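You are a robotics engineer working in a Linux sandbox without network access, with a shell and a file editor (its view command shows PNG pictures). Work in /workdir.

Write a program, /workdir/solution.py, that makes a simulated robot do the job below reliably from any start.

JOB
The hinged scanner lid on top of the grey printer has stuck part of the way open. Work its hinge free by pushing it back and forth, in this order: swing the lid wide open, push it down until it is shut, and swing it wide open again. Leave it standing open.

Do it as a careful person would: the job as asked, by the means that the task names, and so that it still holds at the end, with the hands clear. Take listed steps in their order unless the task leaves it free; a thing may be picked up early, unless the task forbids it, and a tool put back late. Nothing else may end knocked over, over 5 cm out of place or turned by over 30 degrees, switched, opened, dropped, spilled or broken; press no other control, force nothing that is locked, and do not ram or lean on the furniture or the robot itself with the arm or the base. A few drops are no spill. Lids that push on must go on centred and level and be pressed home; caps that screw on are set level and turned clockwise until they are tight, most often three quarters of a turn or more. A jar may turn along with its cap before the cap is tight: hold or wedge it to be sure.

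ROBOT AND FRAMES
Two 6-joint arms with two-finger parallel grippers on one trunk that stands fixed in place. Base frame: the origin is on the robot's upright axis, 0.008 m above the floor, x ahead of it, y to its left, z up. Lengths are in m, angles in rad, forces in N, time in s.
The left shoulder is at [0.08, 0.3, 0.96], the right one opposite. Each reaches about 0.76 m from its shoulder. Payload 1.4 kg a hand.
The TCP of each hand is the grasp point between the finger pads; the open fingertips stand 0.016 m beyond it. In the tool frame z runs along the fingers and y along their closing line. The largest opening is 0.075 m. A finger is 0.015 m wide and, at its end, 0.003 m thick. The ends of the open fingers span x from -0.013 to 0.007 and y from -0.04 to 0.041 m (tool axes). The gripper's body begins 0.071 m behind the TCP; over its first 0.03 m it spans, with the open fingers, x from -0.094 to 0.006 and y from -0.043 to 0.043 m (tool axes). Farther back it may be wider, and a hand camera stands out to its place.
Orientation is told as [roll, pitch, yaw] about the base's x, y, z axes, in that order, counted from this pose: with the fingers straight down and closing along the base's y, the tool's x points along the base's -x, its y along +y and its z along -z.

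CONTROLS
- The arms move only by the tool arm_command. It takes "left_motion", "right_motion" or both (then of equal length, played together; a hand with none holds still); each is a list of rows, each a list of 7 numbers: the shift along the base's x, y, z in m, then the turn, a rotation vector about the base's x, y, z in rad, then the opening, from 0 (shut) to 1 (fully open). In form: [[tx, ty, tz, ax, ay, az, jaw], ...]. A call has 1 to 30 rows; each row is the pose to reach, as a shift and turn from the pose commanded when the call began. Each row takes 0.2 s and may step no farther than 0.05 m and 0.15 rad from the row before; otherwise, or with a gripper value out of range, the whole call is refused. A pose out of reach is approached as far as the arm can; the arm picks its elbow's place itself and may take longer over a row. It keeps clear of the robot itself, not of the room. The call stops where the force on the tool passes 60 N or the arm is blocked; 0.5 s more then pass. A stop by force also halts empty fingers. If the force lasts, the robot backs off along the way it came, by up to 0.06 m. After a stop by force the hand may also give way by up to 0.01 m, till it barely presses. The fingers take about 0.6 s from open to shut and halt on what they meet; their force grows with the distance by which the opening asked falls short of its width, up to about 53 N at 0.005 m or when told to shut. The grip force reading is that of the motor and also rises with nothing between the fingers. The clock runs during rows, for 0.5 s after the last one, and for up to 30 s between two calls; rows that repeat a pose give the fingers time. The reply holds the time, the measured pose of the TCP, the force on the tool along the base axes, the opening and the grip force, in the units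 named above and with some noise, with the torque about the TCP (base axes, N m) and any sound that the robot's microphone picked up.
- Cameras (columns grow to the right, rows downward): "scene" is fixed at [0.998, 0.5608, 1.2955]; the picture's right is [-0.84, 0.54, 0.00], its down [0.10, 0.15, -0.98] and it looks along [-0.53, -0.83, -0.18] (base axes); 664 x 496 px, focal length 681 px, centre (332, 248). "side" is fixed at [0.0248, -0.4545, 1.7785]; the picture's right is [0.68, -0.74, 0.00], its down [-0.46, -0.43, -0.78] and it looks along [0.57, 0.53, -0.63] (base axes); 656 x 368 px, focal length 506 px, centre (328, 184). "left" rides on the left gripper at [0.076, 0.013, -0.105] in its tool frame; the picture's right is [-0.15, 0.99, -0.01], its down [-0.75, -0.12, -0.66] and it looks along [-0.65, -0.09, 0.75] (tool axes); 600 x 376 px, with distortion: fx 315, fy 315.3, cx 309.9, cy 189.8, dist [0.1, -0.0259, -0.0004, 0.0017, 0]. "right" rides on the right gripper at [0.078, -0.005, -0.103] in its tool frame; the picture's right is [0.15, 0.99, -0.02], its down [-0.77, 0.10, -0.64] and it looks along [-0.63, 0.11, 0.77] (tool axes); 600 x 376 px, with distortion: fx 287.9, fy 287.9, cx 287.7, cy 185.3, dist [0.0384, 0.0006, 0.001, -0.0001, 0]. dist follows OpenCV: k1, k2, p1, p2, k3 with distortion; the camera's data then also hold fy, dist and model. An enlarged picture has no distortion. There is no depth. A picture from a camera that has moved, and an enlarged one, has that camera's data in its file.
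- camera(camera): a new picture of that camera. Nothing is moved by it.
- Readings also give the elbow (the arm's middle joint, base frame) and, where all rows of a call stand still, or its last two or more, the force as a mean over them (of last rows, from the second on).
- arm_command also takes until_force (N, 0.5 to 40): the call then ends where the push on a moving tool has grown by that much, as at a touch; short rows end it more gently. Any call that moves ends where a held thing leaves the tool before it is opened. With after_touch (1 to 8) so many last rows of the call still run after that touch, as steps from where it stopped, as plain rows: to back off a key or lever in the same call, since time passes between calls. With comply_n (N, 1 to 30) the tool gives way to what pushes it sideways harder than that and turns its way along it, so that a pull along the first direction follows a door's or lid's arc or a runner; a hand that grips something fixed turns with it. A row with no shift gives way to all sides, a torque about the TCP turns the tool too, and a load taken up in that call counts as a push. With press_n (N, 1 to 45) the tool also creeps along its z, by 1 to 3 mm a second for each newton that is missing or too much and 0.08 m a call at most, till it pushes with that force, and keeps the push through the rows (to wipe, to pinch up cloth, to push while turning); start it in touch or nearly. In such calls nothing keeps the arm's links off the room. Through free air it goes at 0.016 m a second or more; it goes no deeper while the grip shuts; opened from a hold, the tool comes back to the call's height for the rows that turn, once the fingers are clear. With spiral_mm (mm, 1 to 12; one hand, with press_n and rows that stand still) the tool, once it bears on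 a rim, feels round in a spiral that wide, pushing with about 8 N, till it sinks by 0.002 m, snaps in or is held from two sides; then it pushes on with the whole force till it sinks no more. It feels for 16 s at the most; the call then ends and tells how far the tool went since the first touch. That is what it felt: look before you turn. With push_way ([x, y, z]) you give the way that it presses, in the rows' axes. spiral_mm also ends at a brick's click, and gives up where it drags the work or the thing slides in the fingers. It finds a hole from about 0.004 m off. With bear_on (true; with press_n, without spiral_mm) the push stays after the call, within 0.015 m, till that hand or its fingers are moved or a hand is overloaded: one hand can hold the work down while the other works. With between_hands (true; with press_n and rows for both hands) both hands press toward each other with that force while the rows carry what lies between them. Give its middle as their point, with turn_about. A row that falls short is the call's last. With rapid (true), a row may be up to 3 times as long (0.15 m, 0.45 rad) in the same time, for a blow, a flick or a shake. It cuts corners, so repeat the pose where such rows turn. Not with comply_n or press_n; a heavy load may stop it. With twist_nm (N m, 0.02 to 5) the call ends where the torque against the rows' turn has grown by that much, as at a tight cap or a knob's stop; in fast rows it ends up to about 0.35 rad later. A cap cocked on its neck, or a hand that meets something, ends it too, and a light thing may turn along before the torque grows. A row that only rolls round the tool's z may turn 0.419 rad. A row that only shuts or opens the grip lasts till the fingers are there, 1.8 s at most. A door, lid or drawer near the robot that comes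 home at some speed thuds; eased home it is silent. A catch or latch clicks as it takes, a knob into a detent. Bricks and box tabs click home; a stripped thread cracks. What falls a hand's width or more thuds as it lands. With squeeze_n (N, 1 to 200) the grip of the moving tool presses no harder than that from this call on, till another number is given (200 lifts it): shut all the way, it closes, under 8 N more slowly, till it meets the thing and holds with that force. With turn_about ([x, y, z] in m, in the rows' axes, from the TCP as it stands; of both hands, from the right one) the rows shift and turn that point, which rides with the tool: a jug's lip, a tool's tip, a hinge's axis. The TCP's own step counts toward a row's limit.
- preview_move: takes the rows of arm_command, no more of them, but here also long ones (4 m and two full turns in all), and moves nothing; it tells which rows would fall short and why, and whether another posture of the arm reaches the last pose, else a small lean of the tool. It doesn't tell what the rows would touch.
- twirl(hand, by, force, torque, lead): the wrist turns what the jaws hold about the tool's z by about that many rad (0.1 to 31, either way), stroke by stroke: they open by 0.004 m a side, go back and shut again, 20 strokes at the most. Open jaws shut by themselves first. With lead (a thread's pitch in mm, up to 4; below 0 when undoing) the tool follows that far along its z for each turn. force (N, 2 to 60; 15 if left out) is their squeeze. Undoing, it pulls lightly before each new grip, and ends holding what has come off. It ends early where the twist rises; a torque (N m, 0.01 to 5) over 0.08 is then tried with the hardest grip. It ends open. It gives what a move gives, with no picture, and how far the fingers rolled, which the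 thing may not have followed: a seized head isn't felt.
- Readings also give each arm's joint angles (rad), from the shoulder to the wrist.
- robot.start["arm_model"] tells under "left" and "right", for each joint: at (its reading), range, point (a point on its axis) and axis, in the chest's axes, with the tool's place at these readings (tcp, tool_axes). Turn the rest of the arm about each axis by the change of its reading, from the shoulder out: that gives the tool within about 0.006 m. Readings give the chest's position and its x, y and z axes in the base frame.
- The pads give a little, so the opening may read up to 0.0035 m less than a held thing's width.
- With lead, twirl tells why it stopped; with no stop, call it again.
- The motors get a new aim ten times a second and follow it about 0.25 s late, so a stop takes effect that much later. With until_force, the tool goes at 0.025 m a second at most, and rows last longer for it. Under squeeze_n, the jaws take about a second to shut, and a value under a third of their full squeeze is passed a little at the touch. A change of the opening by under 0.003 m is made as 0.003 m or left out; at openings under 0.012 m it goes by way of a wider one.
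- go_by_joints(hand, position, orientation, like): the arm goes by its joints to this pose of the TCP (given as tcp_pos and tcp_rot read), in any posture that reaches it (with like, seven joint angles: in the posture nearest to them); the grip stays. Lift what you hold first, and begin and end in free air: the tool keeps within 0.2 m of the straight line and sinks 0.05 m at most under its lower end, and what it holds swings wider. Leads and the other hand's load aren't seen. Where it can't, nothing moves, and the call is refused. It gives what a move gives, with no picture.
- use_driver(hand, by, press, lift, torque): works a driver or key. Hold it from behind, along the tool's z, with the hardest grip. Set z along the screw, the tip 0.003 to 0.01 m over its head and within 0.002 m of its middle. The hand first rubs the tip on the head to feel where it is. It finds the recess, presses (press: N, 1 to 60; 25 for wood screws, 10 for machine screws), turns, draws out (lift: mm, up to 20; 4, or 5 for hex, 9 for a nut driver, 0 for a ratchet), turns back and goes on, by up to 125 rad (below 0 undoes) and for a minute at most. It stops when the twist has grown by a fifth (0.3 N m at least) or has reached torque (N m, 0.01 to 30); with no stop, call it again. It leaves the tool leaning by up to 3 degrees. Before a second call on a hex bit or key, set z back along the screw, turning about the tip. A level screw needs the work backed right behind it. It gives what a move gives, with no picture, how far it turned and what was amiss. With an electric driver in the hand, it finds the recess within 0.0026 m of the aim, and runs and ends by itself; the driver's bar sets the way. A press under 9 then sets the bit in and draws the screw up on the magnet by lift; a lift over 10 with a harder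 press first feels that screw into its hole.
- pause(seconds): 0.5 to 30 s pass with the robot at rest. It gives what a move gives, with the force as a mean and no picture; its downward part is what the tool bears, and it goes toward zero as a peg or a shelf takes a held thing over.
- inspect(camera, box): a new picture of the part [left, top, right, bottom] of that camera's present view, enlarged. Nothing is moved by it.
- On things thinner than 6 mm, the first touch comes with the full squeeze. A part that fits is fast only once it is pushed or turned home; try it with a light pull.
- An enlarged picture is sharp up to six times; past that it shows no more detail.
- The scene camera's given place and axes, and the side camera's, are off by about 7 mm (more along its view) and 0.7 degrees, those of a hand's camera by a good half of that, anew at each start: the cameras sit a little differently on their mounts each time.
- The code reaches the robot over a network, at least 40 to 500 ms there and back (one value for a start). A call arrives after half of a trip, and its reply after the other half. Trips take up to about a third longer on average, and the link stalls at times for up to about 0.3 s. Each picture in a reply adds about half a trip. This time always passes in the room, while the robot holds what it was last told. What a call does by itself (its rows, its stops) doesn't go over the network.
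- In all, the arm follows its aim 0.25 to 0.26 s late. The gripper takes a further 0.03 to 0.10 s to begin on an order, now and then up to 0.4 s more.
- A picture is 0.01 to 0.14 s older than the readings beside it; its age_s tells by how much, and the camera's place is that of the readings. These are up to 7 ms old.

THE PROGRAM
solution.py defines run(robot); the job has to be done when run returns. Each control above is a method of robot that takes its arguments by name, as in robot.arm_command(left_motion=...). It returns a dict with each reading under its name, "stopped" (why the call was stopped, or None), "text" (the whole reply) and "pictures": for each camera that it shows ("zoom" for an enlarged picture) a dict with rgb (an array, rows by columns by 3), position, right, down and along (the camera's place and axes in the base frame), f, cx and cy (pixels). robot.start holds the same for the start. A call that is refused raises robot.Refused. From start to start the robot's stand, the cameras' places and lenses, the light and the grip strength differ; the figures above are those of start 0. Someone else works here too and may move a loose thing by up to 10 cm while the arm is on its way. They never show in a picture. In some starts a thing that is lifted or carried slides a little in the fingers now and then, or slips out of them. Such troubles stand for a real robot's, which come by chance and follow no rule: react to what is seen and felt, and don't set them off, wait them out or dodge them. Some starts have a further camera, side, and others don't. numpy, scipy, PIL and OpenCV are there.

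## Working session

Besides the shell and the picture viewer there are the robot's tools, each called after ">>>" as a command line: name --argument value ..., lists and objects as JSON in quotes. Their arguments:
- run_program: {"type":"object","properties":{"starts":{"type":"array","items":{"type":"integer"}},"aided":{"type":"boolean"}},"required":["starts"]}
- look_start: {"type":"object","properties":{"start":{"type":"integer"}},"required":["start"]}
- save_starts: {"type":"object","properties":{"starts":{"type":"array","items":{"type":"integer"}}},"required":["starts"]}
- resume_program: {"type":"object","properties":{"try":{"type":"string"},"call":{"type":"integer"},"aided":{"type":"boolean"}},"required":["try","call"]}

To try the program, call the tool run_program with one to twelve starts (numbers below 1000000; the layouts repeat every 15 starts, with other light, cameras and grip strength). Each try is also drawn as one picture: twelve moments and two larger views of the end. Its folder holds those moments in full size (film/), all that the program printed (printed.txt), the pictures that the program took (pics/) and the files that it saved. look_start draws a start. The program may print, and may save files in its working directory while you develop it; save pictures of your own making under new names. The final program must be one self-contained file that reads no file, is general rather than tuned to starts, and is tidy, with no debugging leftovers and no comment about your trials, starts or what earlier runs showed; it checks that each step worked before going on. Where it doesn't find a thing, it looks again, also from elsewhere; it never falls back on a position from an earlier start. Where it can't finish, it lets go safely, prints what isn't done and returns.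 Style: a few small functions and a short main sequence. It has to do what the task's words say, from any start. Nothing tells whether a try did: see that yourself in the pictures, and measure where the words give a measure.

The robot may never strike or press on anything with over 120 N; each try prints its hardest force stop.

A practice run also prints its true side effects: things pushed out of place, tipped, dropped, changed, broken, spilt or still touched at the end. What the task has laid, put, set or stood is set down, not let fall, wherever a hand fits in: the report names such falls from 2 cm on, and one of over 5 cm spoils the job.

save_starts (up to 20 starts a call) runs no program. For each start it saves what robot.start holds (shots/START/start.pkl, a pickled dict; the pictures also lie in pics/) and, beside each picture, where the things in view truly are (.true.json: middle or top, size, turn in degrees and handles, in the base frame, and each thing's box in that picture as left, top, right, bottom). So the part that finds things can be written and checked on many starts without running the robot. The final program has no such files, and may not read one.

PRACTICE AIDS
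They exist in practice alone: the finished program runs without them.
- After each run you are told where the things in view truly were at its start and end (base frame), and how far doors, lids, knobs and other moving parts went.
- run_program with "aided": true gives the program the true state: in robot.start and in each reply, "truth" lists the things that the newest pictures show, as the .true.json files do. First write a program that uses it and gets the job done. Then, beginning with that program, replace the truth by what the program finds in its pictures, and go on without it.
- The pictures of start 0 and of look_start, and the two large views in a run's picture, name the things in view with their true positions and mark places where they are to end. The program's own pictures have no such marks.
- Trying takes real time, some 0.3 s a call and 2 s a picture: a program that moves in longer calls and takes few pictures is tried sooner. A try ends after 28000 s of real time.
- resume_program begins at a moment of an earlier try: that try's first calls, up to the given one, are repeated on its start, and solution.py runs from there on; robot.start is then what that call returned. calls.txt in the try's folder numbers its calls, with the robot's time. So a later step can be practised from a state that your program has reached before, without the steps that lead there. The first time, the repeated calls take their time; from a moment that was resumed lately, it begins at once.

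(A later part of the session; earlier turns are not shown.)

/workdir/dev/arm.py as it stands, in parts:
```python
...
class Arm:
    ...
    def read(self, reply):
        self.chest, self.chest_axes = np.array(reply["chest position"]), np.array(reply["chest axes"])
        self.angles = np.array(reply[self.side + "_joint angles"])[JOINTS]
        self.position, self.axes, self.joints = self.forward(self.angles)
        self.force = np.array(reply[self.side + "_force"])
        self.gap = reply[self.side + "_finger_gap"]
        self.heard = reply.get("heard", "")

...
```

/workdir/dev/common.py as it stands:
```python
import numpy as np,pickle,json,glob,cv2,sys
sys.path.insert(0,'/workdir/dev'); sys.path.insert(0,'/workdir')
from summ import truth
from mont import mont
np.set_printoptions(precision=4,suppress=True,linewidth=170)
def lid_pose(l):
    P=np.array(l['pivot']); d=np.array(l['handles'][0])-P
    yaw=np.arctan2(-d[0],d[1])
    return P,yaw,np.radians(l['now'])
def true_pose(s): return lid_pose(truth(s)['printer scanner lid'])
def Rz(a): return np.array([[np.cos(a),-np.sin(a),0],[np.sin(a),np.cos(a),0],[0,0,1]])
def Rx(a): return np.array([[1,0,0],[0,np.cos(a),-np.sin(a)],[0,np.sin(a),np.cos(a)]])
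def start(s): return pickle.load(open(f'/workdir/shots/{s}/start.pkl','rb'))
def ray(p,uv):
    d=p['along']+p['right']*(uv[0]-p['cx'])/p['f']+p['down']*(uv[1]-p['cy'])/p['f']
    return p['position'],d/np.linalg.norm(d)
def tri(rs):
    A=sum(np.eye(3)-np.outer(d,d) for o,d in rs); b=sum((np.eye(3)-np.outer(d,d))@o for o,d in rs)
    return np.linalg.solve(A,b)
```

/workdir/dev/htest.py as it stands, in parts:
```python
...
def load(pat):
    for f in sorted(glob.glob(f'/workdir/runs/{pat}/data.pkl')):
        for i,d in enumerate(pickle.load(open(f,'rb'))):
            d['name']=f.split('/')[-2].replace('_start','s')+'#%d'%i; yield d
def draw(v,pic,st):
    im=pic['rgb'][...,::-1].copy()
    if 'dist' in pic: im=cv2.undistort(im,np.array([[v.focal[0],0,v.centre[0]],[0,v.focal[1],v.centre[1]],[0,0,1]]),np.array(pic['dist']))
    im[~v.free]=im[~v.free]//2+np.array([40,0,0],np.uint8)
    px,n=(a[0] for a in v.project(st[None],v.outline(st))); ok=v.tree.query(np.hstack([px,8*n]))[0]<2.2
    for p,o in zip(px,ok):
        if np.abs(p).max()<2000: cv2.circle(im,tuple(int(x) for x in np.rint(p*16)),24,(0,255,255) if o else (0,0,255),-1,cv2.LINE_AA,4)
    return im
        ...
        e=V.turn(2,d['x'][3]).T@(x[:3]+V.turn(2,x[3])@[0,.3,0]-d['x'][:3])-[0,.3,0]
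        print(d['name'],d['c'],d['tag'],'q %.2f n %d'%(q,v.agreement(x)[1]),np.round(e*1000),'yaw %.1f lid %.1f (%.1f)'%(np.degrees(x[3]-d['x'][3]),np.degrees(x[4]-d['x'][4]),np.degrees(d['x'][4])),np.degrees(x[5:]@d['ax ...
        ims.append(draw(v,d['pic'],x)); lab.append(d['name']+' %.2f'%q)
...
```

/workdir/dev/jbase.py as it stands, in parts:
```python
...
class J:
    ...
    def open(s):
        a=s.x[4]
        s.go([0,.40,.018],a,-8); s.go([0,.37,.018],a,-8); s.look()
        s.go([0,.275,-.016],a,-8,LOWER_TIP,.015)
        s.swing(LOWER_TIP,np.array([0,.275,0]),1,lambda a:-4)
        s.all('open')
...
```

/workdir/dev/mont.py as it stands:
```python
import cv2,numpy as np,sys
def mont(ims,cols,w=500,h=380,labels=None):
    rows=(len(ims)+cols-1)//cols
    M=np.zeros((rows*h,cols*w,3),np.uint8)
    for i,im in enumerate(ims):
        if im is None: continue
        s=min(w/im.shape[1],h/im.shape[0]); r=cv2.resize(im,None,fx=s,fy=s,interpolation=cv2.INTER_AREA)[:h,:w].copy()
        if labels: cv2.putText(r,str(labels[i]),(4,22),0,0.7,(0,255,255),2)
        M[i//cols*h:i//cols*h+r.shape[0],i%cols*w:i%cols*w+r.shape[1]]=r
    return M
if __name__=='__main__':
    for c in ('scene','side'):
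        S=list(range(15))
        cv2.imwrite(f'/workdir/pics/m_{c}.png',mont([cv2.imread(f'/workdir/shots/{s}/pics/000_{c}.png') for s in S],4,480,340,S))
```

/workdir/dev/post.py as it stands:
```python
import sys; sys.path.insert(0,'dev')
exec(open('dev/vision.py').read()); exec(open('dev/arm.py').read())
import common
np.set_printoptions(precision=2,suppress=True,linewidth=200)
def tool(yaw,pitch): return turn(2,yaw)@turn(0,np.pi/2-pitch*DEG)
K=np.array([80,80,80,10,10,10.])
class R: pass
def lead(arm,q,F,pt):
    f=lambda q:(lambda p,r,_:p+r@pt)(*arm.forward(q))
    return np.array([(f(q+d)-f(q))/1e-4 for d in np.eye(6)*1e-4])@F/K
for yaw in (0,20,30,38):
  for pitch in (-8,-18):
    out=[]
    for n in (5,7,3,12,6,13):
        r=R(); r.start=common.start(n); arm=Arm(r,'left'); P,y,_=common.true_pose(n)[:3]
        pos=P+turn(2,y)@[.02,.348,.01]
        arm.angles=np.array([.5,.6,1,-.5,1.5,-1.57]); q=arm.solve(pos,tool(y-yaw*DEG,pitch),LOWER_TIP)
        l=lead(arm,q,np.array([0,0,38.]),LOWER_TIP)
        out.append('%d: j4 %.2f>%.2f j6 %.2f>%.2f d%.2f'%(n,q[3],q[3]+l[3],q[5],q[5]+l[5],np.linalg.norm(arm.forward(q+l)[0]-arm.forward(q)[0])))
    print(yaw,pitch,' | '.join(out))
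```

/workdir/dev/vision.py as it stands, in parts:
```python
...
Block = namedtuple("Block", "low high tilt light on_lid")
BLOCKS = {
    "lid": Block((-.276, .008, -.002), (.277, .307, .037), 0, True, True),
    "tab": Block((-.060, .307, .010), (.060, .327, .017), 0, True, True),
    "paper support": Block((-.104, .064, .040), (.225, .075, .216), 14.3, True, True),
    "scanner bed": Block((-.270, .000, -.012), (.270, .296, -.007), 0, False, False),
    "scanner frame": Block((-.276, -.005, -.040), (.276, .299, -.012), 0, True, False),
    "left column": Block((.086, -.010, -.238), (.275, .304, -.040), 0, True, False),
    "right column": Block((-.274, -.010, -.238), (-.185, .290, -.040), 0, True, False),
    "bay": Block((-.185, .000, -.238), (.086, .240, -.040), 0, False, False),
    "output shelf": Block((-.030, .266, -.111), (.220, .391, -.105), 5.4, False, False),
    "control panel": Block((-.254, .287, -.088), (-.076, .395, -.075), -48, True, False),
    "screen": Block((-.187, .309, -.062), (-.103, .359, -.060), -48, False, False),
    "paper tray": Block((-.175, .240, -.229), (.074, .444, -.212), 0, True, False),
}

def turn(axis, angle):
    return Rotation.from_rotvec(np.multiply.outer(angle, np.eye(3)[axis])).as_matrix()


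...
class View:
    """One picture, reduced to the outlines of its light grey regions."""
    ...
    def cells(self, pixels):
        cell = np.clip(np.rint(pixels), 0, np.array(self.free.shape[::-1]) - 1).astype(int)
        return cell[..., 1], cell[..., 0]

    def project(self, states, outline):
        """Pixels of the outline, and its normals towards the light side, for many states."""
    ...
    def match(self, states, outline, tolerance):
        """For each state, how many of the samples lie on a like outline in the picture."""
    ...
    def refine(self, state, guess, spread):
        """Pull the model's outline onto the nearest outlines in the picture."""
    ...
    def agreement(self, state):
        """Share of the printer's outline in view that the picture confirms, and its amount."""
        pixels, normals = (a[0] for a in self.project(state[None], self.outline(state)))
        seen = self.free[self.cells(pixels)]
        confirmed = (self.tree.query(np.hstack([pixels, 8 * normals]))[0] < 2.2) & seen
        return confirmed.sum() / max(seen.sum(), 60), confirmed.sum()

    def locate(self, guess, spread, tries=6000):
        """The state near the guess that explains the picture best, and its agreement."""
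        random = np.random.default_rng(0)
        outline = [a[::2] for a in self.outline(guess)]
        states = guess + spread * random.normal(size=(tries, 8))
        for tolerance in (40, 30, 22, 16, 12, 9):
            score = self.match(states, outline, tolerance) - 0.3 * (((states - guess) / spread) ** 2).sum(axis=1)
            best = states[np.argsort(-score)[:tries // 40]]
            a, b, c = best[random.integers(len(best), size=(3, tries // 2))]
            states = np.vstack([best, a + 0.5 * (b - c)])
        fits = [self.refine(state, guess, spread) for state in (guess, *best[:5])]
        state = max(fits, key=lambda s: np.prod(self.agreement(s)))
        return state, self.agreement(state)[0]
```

View /workdir/pics/hfit.png

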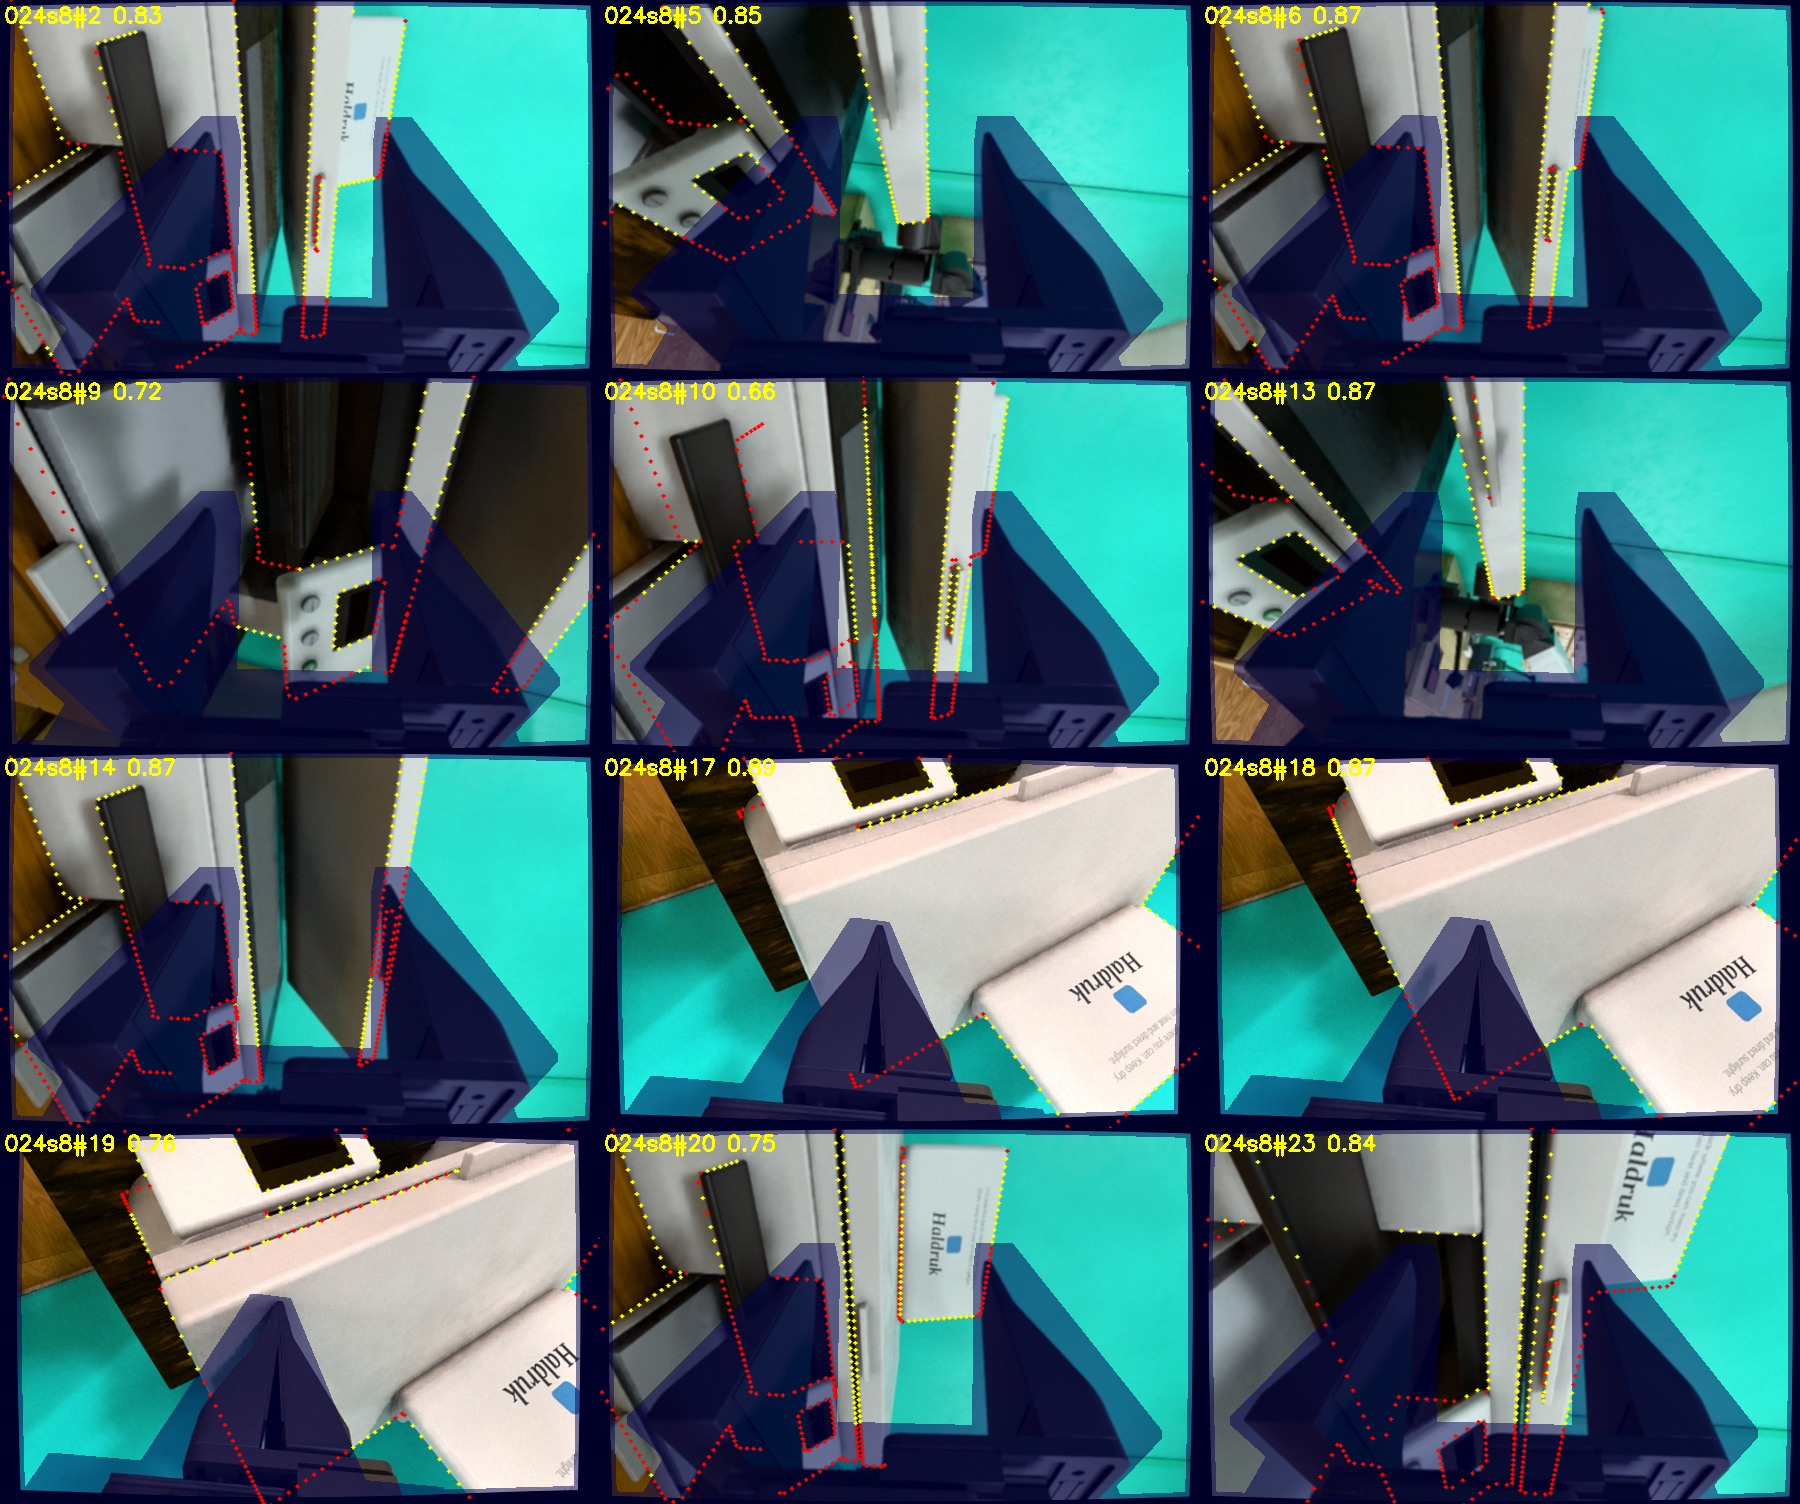

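```bash
cd /workdir && for s in 1 6; do grep -E "^draw |relaxed" runs/024_start$s/log.txt | tr -s ' '; done; grep -E "touch|^up|spread" runs/024_start6/log.txt | tr -s ' ' | tail -14; grep swing runs/024_start7/log.txt | sed -n 22,48p | tr -s ' '
```

```text
draw 46.0 gap 0.0130 [ 0.015 0.364 -0.108] [0.9 0.2 0.3] lag 0.001 
draw 44.6 gap 0.0128 [ 0.016 0.365 -0.108] [ 4.1 -8.3 0. ] lag 0.004 
draw 43.4 gap 0.0128 [ 0.017 0.366 -0.108] [ 7.6 -14.9 -2.8] lag 0.008 
draw 40.7 gap 0.0124 [ 0.016 0.369 -0.107] [ 6. -16.7 -4.1] lag 0.009 
draw 38.0 gap 0.0120 [ 0.014 0.372 -0.107] [ 5.5 -18.7 -6.2] lag 0.011 
draw 34.0 gap 0.0120 [ 0.013 0.376 -0.108] [ 4.9 -19.3 -5.6] lag 0.012 
draw 27.7 gap 0.0120 [ 0.012 0.382 -0.108] [ 2.7 -14.7 -6.2] lag 0.012 
draw 25.0 gap 0.0120 [ 0.011 0.385 -0.108] [ 3.2 -19.8 -5.9] lag 0.014 
draw 19.6 gap 0.0120 [ 0.01 0.39 -0.108] [ 2.7 -17.4 -6.8] lag 0.014 
draw 15.7 gap 0.0120 [ 0.009 0.394 -0.108] [ 1.9 -19.7 -6.9] lag 0.016 
draw 9.8 gap 0.0120 [ 0.009 0.4 -0.107] [ 2.2 -17.3 -6.2] lag 0.015 
draw 6.6 gap 0.0120 [ 0.009 0.403 -0.108] [ 3.5 -18.3 -5.1] lag 0.016 
draw 1.5 gap 0.0120 [ 0.009 0.408 -0.108] [ 2.7 -19.9 -7.1] lag 0.016 
draw 1.7 gap 0.0120 [ 0.009 0.408 -0.108] [ 3.1 -22.3 -8.5] lag 0.018 
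draw -3.0 gap 0.0120 [ 0.009 0.413 -0.108] [ 2. -16.2 -6. ] lag 0.015 
relaxed [ 0.008 0.412 -0.108] [ 1. -0.6 -0.3] lag 0.001 
draw 46.0 gap 0.0129 [ 0.016 0.365 -0.109] [-0.2 -0. 0.2] lag 0.001 
draw 44.9 gap 0.0129 [ 0.017 0.365 -0.109] [ 4.5 -9.6 -0.6] lag 0.004 
draw 43.7 gap 0.0126 [ 0.018 0.365 -0.108] [ 7. -14. -3.6] lag 0.008 
draw 42.7 gap 0.0126 [ 0.016 0.368 -0.109] [ 6. -19.3 -5.7] lag 0.011 
draw 39.3 gap 0.0122 [ 0.015 0.371 -0.108] [ 5.3 -21.6 -6.7] lag 0.012 
draw 36.9 gap 0.0122 [ 0.015 0.374 -0.11 ] [ 5.8 -23. -9.4] lag 0.015 
draw 31.3 gap 0.0118 [ 0.012 0.379 -0.109] [ 4.1 -21.4 -9.6] lag 0.015 
draw 27.4 gap 0.0118 [ 0.011 0.383 -0.109] [ 4.7 -22.8 -9.7] lag 0.016 
draw 22.2 gap 0.0118 [ 0.01 0.388 -0.11 ] [ 3.9 -23.5 -9.1] lag 0.017 
draw 18.9 gap 0.0118 [ 0.01 0.391 -0.11 ] [ 3.3 -23.9 -9.9] lag 0.018 
draw 12.2 gap 0.0118 [ 0.01 0.398 -0.109] [ 4.4 -21.8 -10.5] lag 0.016 
draw 9.5 gap 0.0118 [ 0.009 0.4 -0.11 ] [ 4.1 -23.3 -9.8] lag 0.019 
draw 1.6 gap 0.0122 [ 0.009 0.408 -0.109] [ 2.2 -19.8 -7.8] lag 0.016 
draw 1.3 gap 0.0122 [ 0.009 0.409 -0.109] [ 2.3 -20.7 -8.5] lag 0.018 
draw 0.5 gap 0.0122 [ 0.008 0.41 -0.11 ] [ 3.5 -23. -9.9] lag 0.018 
relaxed [ 0.008 0.407 -0.109] [ 1.2 -2.5 0.7] lag 0.003 
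touch [ 0.1 0.301 -0.018] [-2.3 3.9 1. ] lag 0.006 
touch [ 0.1 0.299 -0.017] [-3.4 7.8 3.8] lag 0.006 
touch [ 0.1 0.299 -0.017] [-4.9 9.3 3. ] lag 0.008 
touch [ 0.101 0.299 -0.018] [-5.5 13.4 3.1] lag 0.009 
up [ 0.101 0.299 -0.017] [-2.9 9.4 -1.1] lag 0.016 
up [ 0.101 0.299 -0.016] [-2.3 5.1 -3.8] lag 0.033 
up [ 0.101 0.299 -0.014] [ 1.1 2.8 -4.7] lag 0.051 
touch [ 0.1 0.299 -0.014] [-0.4 5.6 -4. ] lag 0.051 
touch [ 0.1 0.299 -0.014] [-2.1 8.5 -3.3] lag 0.052 
touch [ 0.1 0.299 -0.015] [-3.8 11.8 -4. ] lag 0.052 
spread 0.0107 [ 0.101 0.299 -0.018] [-3. 10.2 -5.3] lag 0.055 
spread 0.0222 [ 0.101 0.299 -0.02 ] [-3.6 10.5 -4.5] lag 0.058 
spread 0.0370 [ 0.101 0.299 -0.022] [-3.9 8.8 -4.2] lag 0.059 
spread 0.0522 [ 0.101 0.298 -0.014] [-3.3 10.2 -3.8] lag 0.052 
swing 7.5 gone 0.7 [0.001 0.26 0.103] [-2.7 6.4 -9.8] lag 0.106 
swing 9.0 gone 1.1 [0.002 0.26 0.104] [-0.6 0.7 -8. ] lag 0.126 
swing 10.5 gone 1.2 [0.002 0.26 0.105] [ -1.6 5.6 -11.4] lag 0.146 
swing 12.0 gone 2.4 [0.002 0.259 0.108] [ -1.7 5.2 -13.9] lag 0.165 
swing 13.5 gone 10.3 [0.002 0.256 0.118] [ -1.8 1.7 -16.5] lag 0.178 
swing 13.5 gone 15.5 [0.002 0.253 0.133] [ -2.5 5.7 -14.2] lag 0.173 
swing 13.5 gone 11.7 [0.003 0.25 0.145] [ -3.3 7.3 -15.5] lag 0.177 
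swing 13.5 gone 14.0 [0.001 0.246 0.159] [ 2.1 -5.8 -10.5] lag 0.174 
swing 13.5 gone 12.5 [0.001 0.242 0.171] [ -2.6 8.3 -16.2] lag 0.174 
swing 13.5 gone 1.7 [0.001 0.242 0.173] [ -3.8 13.7 -18.2] lag 0.182 
swing 15.0 gone 0.8 [0.001 0.242 0.174] [ -3.3 12. -19.3] lag 0.203 
swing 16.5 gone 0.8 [0.001 0.242 0.175] [ -1. 7.6 -16.4] lag 0.223 
swing 3.0 gone 2.0 [-0.233 0.194 0.196] [ 0.8 -2.8 4.6] lag 0.021 
swing 4.5 gone 3.0 [-0.234 0.195 0.193] [ 0.5 -0.9 3.7] lag 0.029 
swing 4.5 gone 4.4 [-0.234 0.198 0.19 ] [ 0.8 -3.9 5.3] lag 0.029 
swing 4.5 gone 4.8 [-0.233 0.202 0.186] [ 0.4 -3. 5.4] lag 0.029 
swing 4.5 gone 6.9 [-0.233 0.206 0.18 ] [-0.7 -3.8 4.9] lag 0.026 
swing 4.5 gone 9.6 [-0.233 0.211 0.172] [-1.6 1.1 -0.7] lag 0.024 
swing 4.5 gone 8.1 [-0.233 0.216 0.166] [ 1.5 -5.9 6.8] lag 0.026 
swing 4.5 gone 10.1 [-0.232 0.221 0.157] [ 1.7 -2.7 4.3] lag 0.024 
swing 4.5 gone 9.4 [-0.232 0.225 0.149] [ 1.3 -4. 4.1] lag 0.025 
swing 4.5 gone 13.2 [-0.232 0.231 0.137] [-2.8 2.1 -2. ] lag 0.021 
swing 4.5 gone 12.2 [-0.234 0.236 0.126] [-0.9 -0.5 0. ] lag 0.022 
swing 4.5 gone 9.4 [-0.235 0.24 0.117] [ 0.4 -2.6 2.8] lag 0.024 
swing 4.5 gone 8.6 [-0.237 0.244 0.109] [-0.9 -0.9 3.9] lag 0.024 
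swing 4.5 gone 8.7 [-0.237 0.246 0.1 ] [ 1.8 -2.3 3.6] lag 0.024 
swing 4.5 gone 5.5 [-0.237 0.248 0.095] [ 1.3 -0.8 3.5] lag 0.027 
```

```bash
cd /workdir/dev && python3 - <<'EOF'
s=open('vision.py').read()
a=s.index('BLOCKS = {'); b=s.index('}\n',a)+2
s=s[:a]+'''BLOCKS = {
    "lid": Block((-.277, .008, -.002), (.277, .307, .037), 0, True, True),
    "paper support": Block((-.102, .062, .027), (.224, .079, .215), 14.6, True, True),
    "scanner bed": Block((-.271, -.012, -.013), (.271, .297, -.008), 0, False, False),
    "scanner frame": Block((-.277, -.018, -.040), (.277, .300, -.0125), 0, True, False),
    "left column": Block((.087, -.018, -.239), (.276, .304, -.040), 0, True, False),
    "right column": Block((-.275, -.018, -.239), (-.185, .286, -.040), 0, True, False),
    "bay": Block((-.185, .000, -.239), (.087, .240, -.040), 0, False, False),
    "output shelf": Block((-.030, .267, -.111), (.220, .391, -.106), 5.4, False, False),
    "control panel": Block((-.254, .287, -.089), (-.076, .395, -.076), -48, True, False),
    "screen": Block((-.187, .310, -.062), (-.103, .359, -.060), -48, False, False),
    "paper tray": Block((-.175, .240, -.229), (.074, .444, -.213), 0, True, False),
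}
'''+s[b:]
a=s.index('    def locate(')
s=s[:a]+'''    def search(self, guess, spread, random, tries=6000):
        """A few likely states near the guess, bred from random ones."""
        states = guess + spread * random.normal(size=(tries, 8))
        best = states[:1] / 2 + guess / 2
        for tolerance in (40, 30, 22, 16, 12, 9):
            outline = [a[::2] for a in self.outline(best[0])]
            score = self.match(states, outline, tolerance) - 0.3 * (((states - guess) / spread) ** 2).sum(axis=1)
            best = states[np.argsort(-score)[:tries // 40]]
            a, b, c = best[random.integers(len(best), size=(3, tries // 2))]
            states = np.vstack([best, a + 0.5 * (b - c)])
        return best[:3]

    def locate(self, guess, spread):
        """The state near the guess that explains the picture best, and its agreement."""
        random = np.random.default_rng(0)
        fits = [self.refine(guess, guess, spread)]
        for _ in range(8):
            fits += [self.refine(state, guess, spread) for state in self.search(guess, spread, random)]
            fits = [max(fits, key=self.agreement)]
            if self.agreement(fits[0]) > 0.85:
                break
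        return fits[0], self.agreement(fits[0])
'''
s=s.replace('''that the picture confirms, and its amount."""''','''that the picture confirms."""''').replace("return confirmed.sum() / max(seen.sum(), 60), confirmed.sum()","return confirmed.sum() / max(seen.sum(), 70)")
open('vision.py','w').write(s)
EOF
sed -i "s/'q %.2f n %d'%(q,v.agreement(x)\[1\])/'q %.2f'%q/" htest.py
cat > htest2.py <<'EOF'
from htest import *
from multiprocessing import Pool
def one(a):
    i,d=a; rng=np.random.default_rng(i); t=time.time(); v=V.View(d['pic'],d['hidden'],d['pivot'])
    S=np.array([.02,.02,.02,.03,.06,.05,.05,.05]); g=d['x']+np.r_[rng.normal(size=5)*S[:5]*.7,0,0,0]
    x,q=v.locate(g,S); t=time.time()-t
    x0,q0=v.locate(d['x'],np.array([.01,.01,.01,.002,.0002,.04,.04,.04]))
    loc=lambda x:(d['pivot']-x[:3])@V.turn(2,x[3])
    px,n=(a[0] for a in v.project(x[None],v.outline(x)))
    return q,f"{d['name']:10} {d['c']:5} {d['tag']:6} q {q:.2f} ref {q0:.2f} n {v.free[v.cells(px)].sum()} e {np.round((loc(x)-loc(x0))*1000)} yaw {np.degrees(x[3]-d['x'][3]):.1f} lid {np.degrees(x[4]-d['x'][4]):.1f} ({np.degrees(d['x'][4]):.1f}) t {t:.1f}",draw(v,d['pic'],x)
if __name__=='__main__':
    D=[d for p in sys.argv[1:] for d in load(p) if d['c'] in('left','right')]
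    with Pool(2) as p: R=p.map(one,list(enumerate(D)),1)
    R.sort(key=lambda r:r[0])
    for r in R: print(r[1])
    cv2.imwrite('/workdir/pics/hfit.png',mont([r[2] for r in R[:12]],3,600,376,[r[1][:32] for r in R[:12]]))
EOF
OMP_NUM_THREADS=1 OPENBLAS_NUM_THREADS=1 python3 htest2.py '024_*'
```

```text
024s7#19   right near   q 0.47 ref 0.64 n 87 e [-13.   1.   4.] yaw -1.5 lid -4.3 (1.6) t 9.6
024s1#9    left  near   q 0.59 ref 0.71 n 164 e [ 5. 21.  2.] yaw -0.9 lid 0.9 (21.4) t 11.6
024s8#9    left  near   q 0.59 ref 0.71 n 108 e [20. 18.  2.] yaw -0.7 lid 2.0 (21.4) t 12.1
024s6#19   right near   q 0.65 ref 0.82 n 78 e [-20.  16.   8.] yaw -1.5 lid -1.0 (1.7) t 8.7
024s1#18   right near   q 0.66 ref 0.90 n 105 e [ 4. 21.  6.] yaw -0.5 lid -6.1 (2.4) t 11.2
024s8#10   left  drawn  q 0.68 ref 0.79 n 122 e [ 39. -16.  -1.] yaw 2.6 lid -0.2 (21.2) t 12.1
024s2#9    left  near   q 0.69 ref 0.78 n 172 e [ 5. 17.  5.] yaw -1.6 lid 0.7 (21.4) t 11.8
024s6#9    left  near   q 0.73 ref 0.73 n 135 e [-1. -0.  2.] yaw 0.0 lid -0.6 (21.4) t 10.9
024s7#9    left  near   q 0.74 ref 0.75 n 151 e [-0. -1.  1.] yaw 0.2 lid -0.4 (21.4) t 12.3
024s8#19   right near   q 0.76 ref 0.76 n 134 e [ 0.  0. -1.] yaw 1.0 lid -0.2 (1.9) t 8.7
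024s7#17   right near   q 0.78 ref 0.79 n 87 e [-0. -0. -0.] yaw -0.0 lid -0.2 (1.8) t 8.1
024s6#17   right near   q 0.80 ref 0.79 n 66 e [ 0. -1. -2.] yaw -1.0 lid -2.2 (1.8) t 8.8
024s6#18   right near   q 0.80 ref 0.83 n 71 e [ 0. -1. -0.] yaw -1.1 lid -6.0 (1.8) t 10.3
024s7#23   left  near   q 0.82 ref 0.91 n 141 e [ 4. 10.  2.] yaw -0.1 lid 0.3 (-0.0) t 13.1
024s1#5    left  near   q 0.83 ref 0.80 n 110 e [-2.  0. -3.] yaw -0.5 lid -0.4 (12.0) t 9.8
024s8#5    left  near   q 0.84 ref 0.83 n 93 e [-2. -4. -2.] yaw 1.0 lid -0.4 (13.7) t 11.0
024s1#23   left  near   q 0.84 ref 0.83 n 132 e [0. 0. 0.] yaw -0.1 lid -0.3 (-0.0) t 9.9
024s8#14   left  open2  q 0.84 ref 0.84 n 96 e [-0. -4. -2.] yaw -0.6 lid -0.7 (33.5) t 11.2
024s1#17   right near   q 0.85 ref 0.93 n 84 e [-14.  19.   1.] yaw -0.7 lid -1.8 (2.4) t 8.5
024s7#18   right near   q 0.86 ref 0.65 n 77 e [ 1.  0. -0.] yaw -0.1 lid -2.8 (1.8) t 5.6
024s1#27   left  near   q 0.86 ref 0.83 n 106 e [-2.  1. -2.] yaw -0.3 lid -0.3 (9.2) t 1.4
024s1#19   right near   q 0.86 ref 0.86 n 78 e [-1.  1.  5.] yaw 0.2 lid 0.4 (2.3) t 1.5
024s2#5    left  near   q 0.86 ref 0.69 n 94 e [-4. 13. -2.] yaw 0.9 lid -0.4 (12.0) t 1.5
024s7#5    left  near   q 0.87 ref 0.90 n 119 e [-1. -3. -1.] yaw 0.1 lid -0.3 (12.0) t 1.5
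024s8#6    left  open1  q 0.87 ref 0.86 n 136 e [-1. -0. -4.] yaw -0.4 lid -0.4 (21.4) t 1.7
024s8#24   left  ajar   q 0.87 ref 0.86 n 136 e [ 0. -1. -3.] yaw 0.1 lid -0.3 (4.5) t 1.6
024s6#13   left  near   q 0.87 ref 0.87 n 133 e [-1. -1. -2.] yaw -0.7 lid -0.3 (21.1) t 1.5
024s8#20   left  shut   q 0.88 ref 0.88 n 121 e [-0. -0. -3.] yaw 1.1 lid -0.3 (-0.0) t 1.4
024s8#18   right near   q 0.88 ref 0.85 n 91 e [0. 0. 0.] yaw 0.1 lid -0.6 (1.9) t 1.1
024s8#2    left  view   q 0.88 ref 0.88 n 134 e [-1. -0. -2.] yaw -1.4 lid -0.2 (13.7) t 1.8
024s2#10   left  drawn  q 0.89 ref 0.88 n 242 e [-1.  0. -3.] yaw -1.0 lid -0.3 (21.1) t 1.4
024s1#24   left  ajar   q 0.89 ref 0.88 n 236 e [-0.  0. -1.] yaw 0.6 lid -0.2 (9.2) t 1.5
024s8#13   left  near   q 0.89 ref 0.87 n 92 e [-2. -3. -3.] yaw -0.5 lid -0.6 (21.2) t 1.4
024s7#14   left  open2  q 0.89 ref 0.90 n 203 e [-1. -2. -0.] yaw -0.6 lid -0.5 (34.4) t 1.6
024s6#5    left  near   q 0.89 ref 0.89 n 130 e [-1. -1. -1.] yaw -1.6 lid -0.2 (11.0) t 1.7
024s7#6    left  open1  q 0.90 ref 0.90 n 240 e [-0. -1. -2.] yaw -1.0 lid -0.2 (21.4) t 1.4
024s8#17   right near   q 0.90 ref 0.90 n 87 e [ 1.  0. -1.] yaw 1.4 lid -0.7 (1.9) t 1.2
024s1#20   left  shut   q 0.90 ref 0.91 n 190 e [-0.  0. -2.] yaw -0.6 lid -0.2 (-0.0) t 1.3
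024s1#28   left  open3  q 0.91 ref 0.92 n 169 e [-0. -2.  1.] yaw -1.7 lid -0.7 (34.7) t 1.8
024s7#13   left  near   q 0.91 ref 0.92 n 118 e [-1. -1. -1.] yaw -0.9 lid -0.2 (21.1) t 1.4
024s7#24   left  ajar   q 0.91 ref 0.91 n 219 e [-0. -0. -1.] yaw 0.2 lid -0.1 (4.6) t 1.4
024s2#2    left  view   q 0.92 ref 0.92 n 268 e [-1.  0. -2.] yaw -1.8 lid -0.2 (12.0) t 1.6
024s7#20   left  shut   q 0.92 ref 0.92 n 193 e [-0.  0. -0.] yaw 1.0 lid -0.1 (-0.0) t 1.4
024s1#14   left  open2  q 0.92 ref 0.94 n 169 e [-0. -2.  1.] yaw 0.7 lid -0.8 (34.8) t 1.7
024s7#10   left  drawn  q 0.92 ref 0.92 n 195 e [-0. -0. -1.] yaw 0.9 lid -0.2 (21.1) t 11.0
024s7#2    left  view   q 0.92 ref 0.92 n 235 e [-0. -0. -1.] yaw -0.3 lid -0.1 (12.0) t 1.5
024s6#23   left  near   q 0.92 ref 0.89 n 132 e [-0.  1.  1.] yaw 0.5 lid -0.6 (-0.0) t 7.3
024s2#6    left  open1  q 0.93 ref 0.92 n 276 e [-1.  0. -2.] yaw -0.7 lid -0.3 (21.4) t 1.8
024s1#2    left  view   q 0.93 ref 0.92 n 223 e [-0.  0. -2.] yaw -0.1 lid -0.2 (12.0) t 1.7
024s1#6    left  open1  q 0.94 ref 0.94 n 237 e [-0. -1. -2.] yaw -1.5 lid -0.2 (21.4) t 1.6
024s6#20   left  shut   q 0.94 ref 0.95 n 204 e [-0.  0. -0.] yaw -0.9 lid -0.0 (-0.0) t 1.4
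024s8#23   left  near   q 0.94 ref 0.93 n 105 e [ 0. -0.  0.] yaw -1.2 lid 0.1 (-0.0) t 1.6
024s2#13   left  near   q 0.95 ref 0.89 n 111 e [-5.  3. -3.] yaw 0.6 lid -0.4 (21.1) t 1.3
024s1#13   left  near   q 0.95 ref 0.95 n 94 e [-1.  0. -2.] yaw -0.2 lid -0.2 (21.1) t 1.6
024s6#24   left  ajar   q 0.95 ref 0.95 n 195 e [-0. -0. -1.] yaw -0.3 lid -0.2 (4.4) t 1.4
024s1#10   left  drawn  q 0.95 ref 0.95 n 176 e [-0. -2. -3.] yaw -0.1 lid -0.4 (21.1) t 1.6
024s6#14   left  open2  q 0.96 ref 0.96 n 186 e [-0. -1. -0.] yaw -0.2 lid -0.3 (33.4) t 1.6
024s6#2    left  view   q 0.97 ref 0.97 n 239 e [-0. -0.  0.] yaw 1.2 lid -0.0 (11.0) t 1.7
024s6#6    left  open1  q 0.98 ref 0.98 n 245 e [-1. -0. -1.] yaw -1.4 lid -0.2 (21.4) t 1.6
024s6#10   left  drawn  q 0.98 ref 0.98 n 199 e [-0. -0. -1.] yaw -1.5 lid -0.2 (21.1) t 1.6
```

View /workdir/pics/hfit.png

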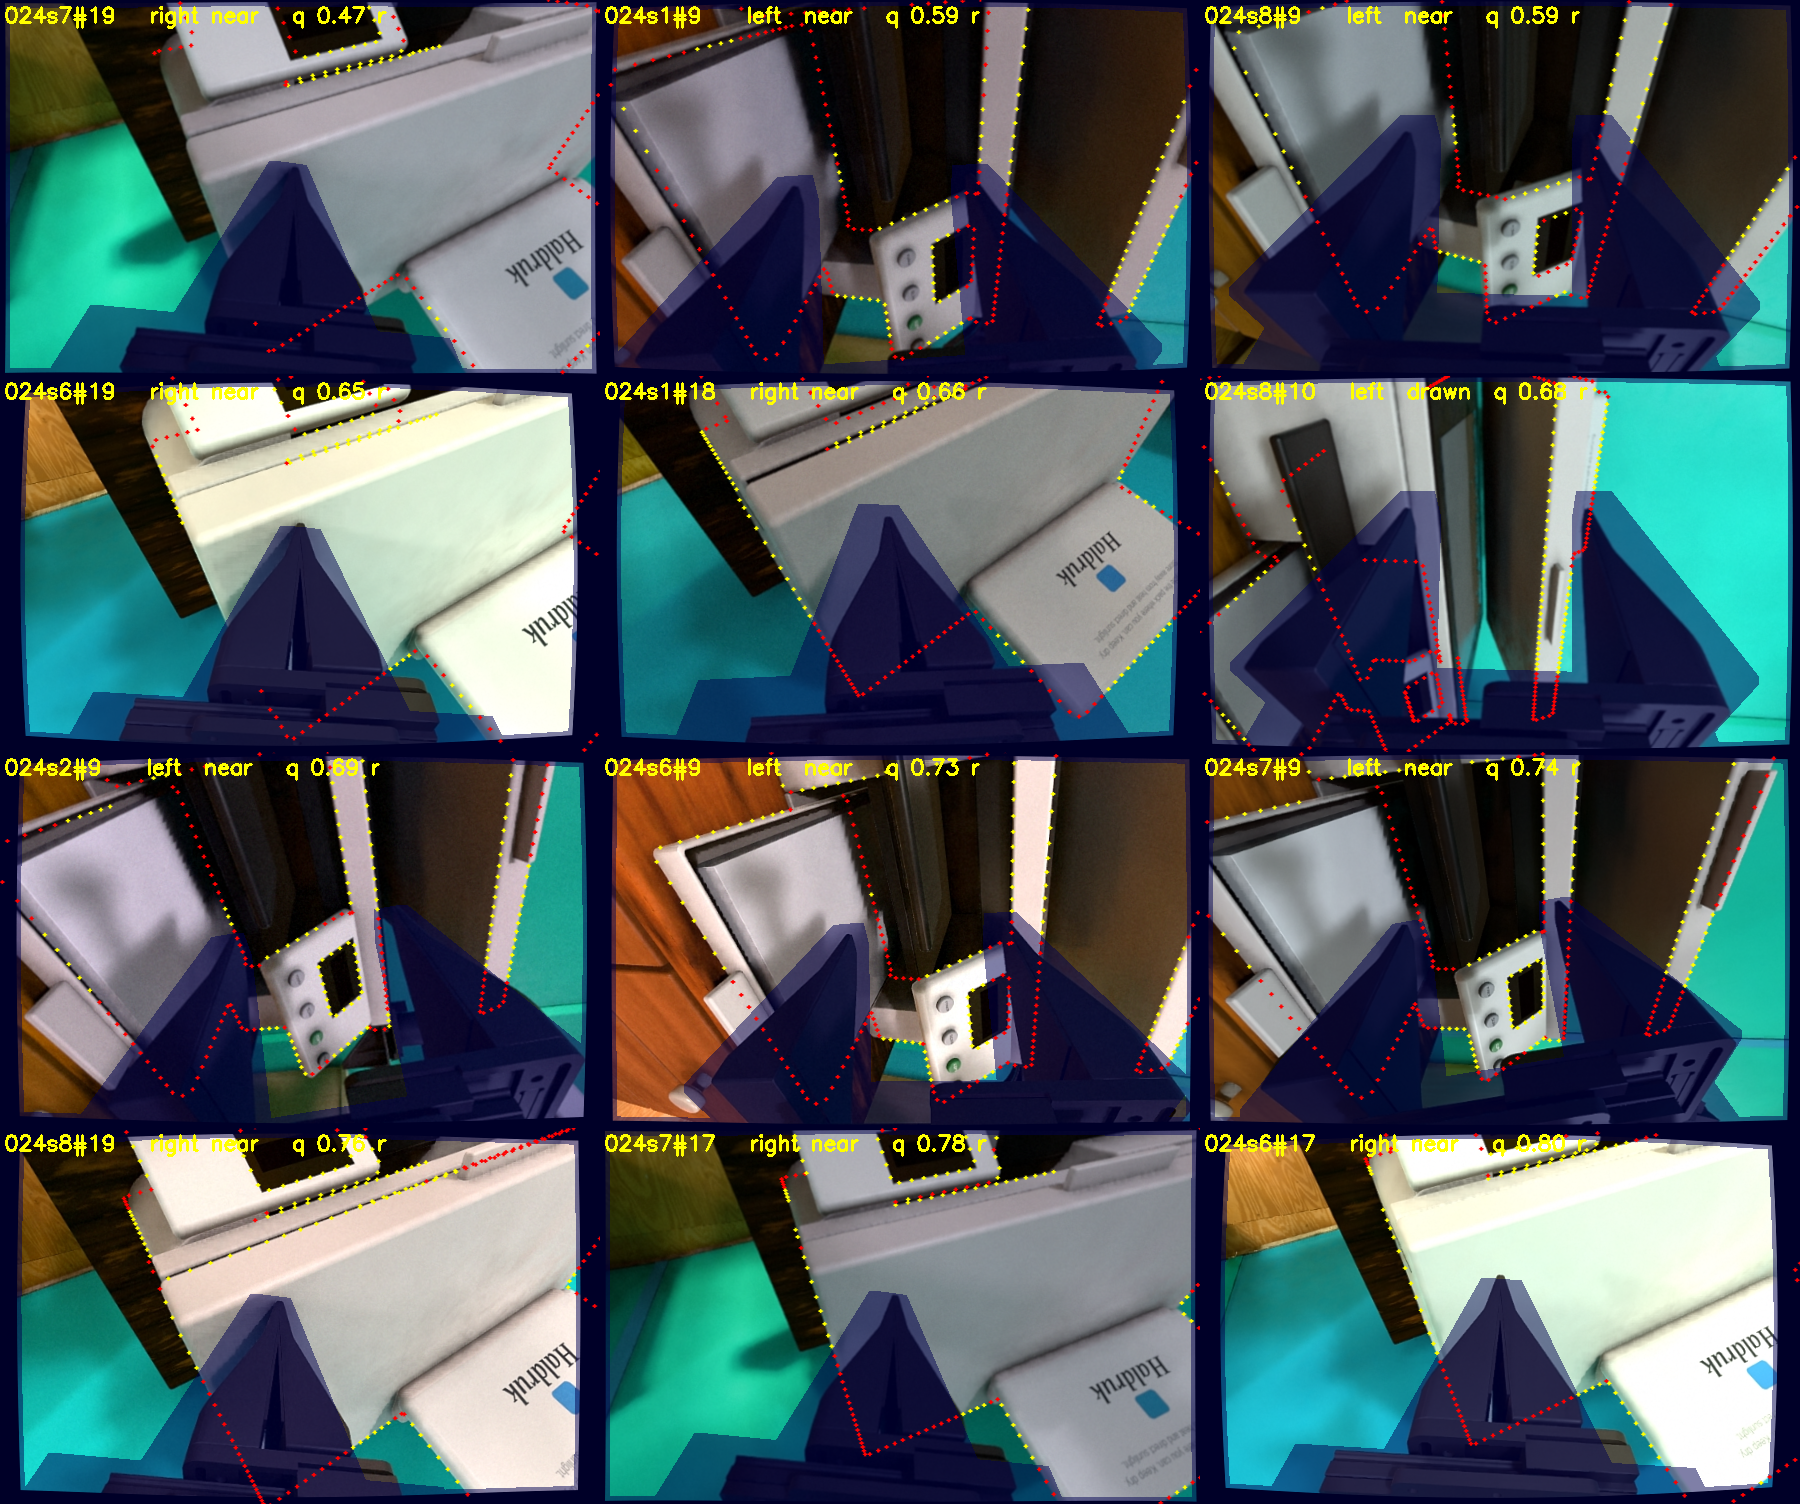

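```bash
cd /workdir/dev && cat > vtest2.py <<'EOF'
from htest import *
from common import *
from multiprocessing import Pool
import os
G=np.array([.87,-.15,.96,.8,.22,0,0,0]); S=np.array([.1,.15,.015,.25,.08,.01,.01,.01])
def one(a):
    s,c=a; st=start(s); P,y,a=true_pose(s)
    if c not in st['pictures']: return None
    t=time.time(); v=V.View(st['pictures'][c],[]); x,q=v.locate(G,S)
    e=Rz(y).T@(x[:3]+Rz(x[3])@[0,.3,0]-P)-[0,.3,0]
    return q,f'{s:6} {c:5} q {q:.2f} e {np.round(e*1000).astype(int)!s:16} yaw {np.degrees(x[3]-y):5.1f} lid {np.degrees(x[4]-a):5.1f} t {time.time()-t:.1f}',draw(v,st['pictures'][c],x),np.linalg.norm(e)
if __name__=='__main__':
    with Pool(2) as p: R=[r for r in p.map(one,[(int(s),c) for s in os.listdir('/workdir/shots') for c in('scene','side')],1) if r]
    R.sort(key=lambda r:r[0]); print(len(R))
    for r in R[:24]: print(r[1])
    print(np.sort([r[3] for r in R[24:]]).round(3))
    cv2.imwrite('/workdir/pics/fit.png',mont([r[2] for r in R[:6]],3,664,496,[r[1][:20] for r in R[:6]]))
EOF
OMP_NUM_THREADS=1 OPENBLAS_NUM_THREADS=1 python3 vtest2.py; cat post2.py | head -50
```

```text
80
     5 scene q 0.24 e [-100  325    9] yaw   0.9 lid   2.9 t 12.3
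    19 scene q 0.26 e [51 53  7]       yaw  -0.5 lid   0.2 t 11.3
     0 side  q 0.28 e [208 285  -7]    yaw  -2.2 lid  -5.3 t 12.7
    22 scene q 0.29 e [-149  -19  -15] yaw   2.9 lid  -4.5 t 13.5
500032 scene q 0.30 e [-283  283   26] yaw   0.2 lid   0.2 t 12.7
     1 scene q 0.35 e [-29 -37  -1]    yaw  -4.3 lid  -1.2 t 13.9
     7 side  q 0.44 e [-970 -125   14] yaw  19.2 lid   3.3 t 12.3
    17 side  q 0.52 e [ 4  8 -5]       yaw   0.4 lid  -0.2 t 10.3
    29 scene q 0.58 e [ -9 -19   7]    yaw  -3.6 lid   0.0 t 12.6
    26 scene q 0.63 e [ 8 -8  6]       yaw   0.1 lid  -0.3 t 12.6
     2 side  q 0.63 e [6 5 1]          yaw   0.3 lid  -0.1 t 13.5
     6 scene q 0.65 e [ 5 -1  3]       yaw   0.9 lid  -0.1 t 13.5
500039 scene q 0.67 e [-7 -9  7]       yaw  -0.0 lid  -0.2 t 12.5
500030 scene q 0.68 e [14  7  7]       yaw   0.4 lid  -0.3 t 12.6
    15 scene q 0.69 e [-13  -9   4]    yaw  -0.3 lid  -0.4 t 15.2
500035 scene q 0.69 e [ -9  -1 -12]    yaw  -0.2 lid   2.8 t 13.6
     7 scene q 0.70 e [ 1 -2  2]       yaw  -0.1 lid  -0.3 t 12.5
    18 scene q 0.70 e [ 2 -7 -7]       yaw   0.4 lid  -0.2 t 13.5
     3 scene q 0.70 e [-16   3   3]    yaw  -0.3 lid  -0.2 t 13.4
    21 scene q 0.70 e [-1 -1  4]       yaw   0.3 lid  -0.2 t 13.4
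    28 side  q 0.71 e [-3  3 -1]       yaw   0.1 lid  -0.4 t 14.3
    25 scene q 0.71 e [-1  2 -5]       yaw  -0.2 lid  -0.2 t 12.9
    16 scene q 0.71 e [-7 -5 -1]       yaw   0.2 lid  -0.3 t 13.6
500037 scene q 0.71 e [ -1 -11  -1]    yaw   0.7 lid  -0.1 t 11.5
[0.003 0.003 0.003 0.004 0.004 0.004 0.005 0.005 0.005 0.005 0.005 0.005 0.006 0.006 0.006 0.006 0.006 0.006 0.006 0.006 0.007 0.007 0.008 0.008 0.008 0.009 0.009 0.009
 0.009 0.009 0.009 0.009 0.009 0.009 0.01  0.01  0.01  0.01  0.01  0.01  0.011 0.011 0.011 0.012 0.013 0.013 0.013 0.013 0.013 0.014 0.014 0.015 0.017 0.017 0.017 0.019]
exec(open('dev/post.py').read().split('for yaw in')[0])
for n in (0,3,5,6,11):
    r=R(); r.start=common.start(n); arm=Arm(r,'right'); P,y,_=common.true_pose(n)[:3]; out=[]
    q=arm.solve(arm.position+[-.05,0,.15],arm.axes); arm.angles=q; out.append('j6 %.2f'%q[5])
    for p,lid in (([-.36,.275,.07],34),([-.235,.275,.075],34),([-.235,.275,.036],34),([-.235,.275,.036],17),([-.235,.275,.036],2)):
        A=tool(y+75*DEG,-62+lid*.85)
        q=arm.solve(P+turn(2,y)@([0,.04,0]+turn(0,lid*DEG)@p),A,TIPS); arm.angles=q
        out.append('e%.0f j3 %.2f j4 %.2f j6 %.2f'%(np.linalg.norm(Rotation.from_matrix(arm.forward(q)[1]@A.T).as_rotvec())/DEG,q[2],q[3],q[5]))
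    l=lead(arm,q,np.array([0,0,-35]),TIPS)
    print(n,' | '.join(out),'>',(q+l)[[3,5]],'lag %.2f'%np.linalg.norm(arm.forward(q+l)[0]-arm.forward(q)[0]))
```

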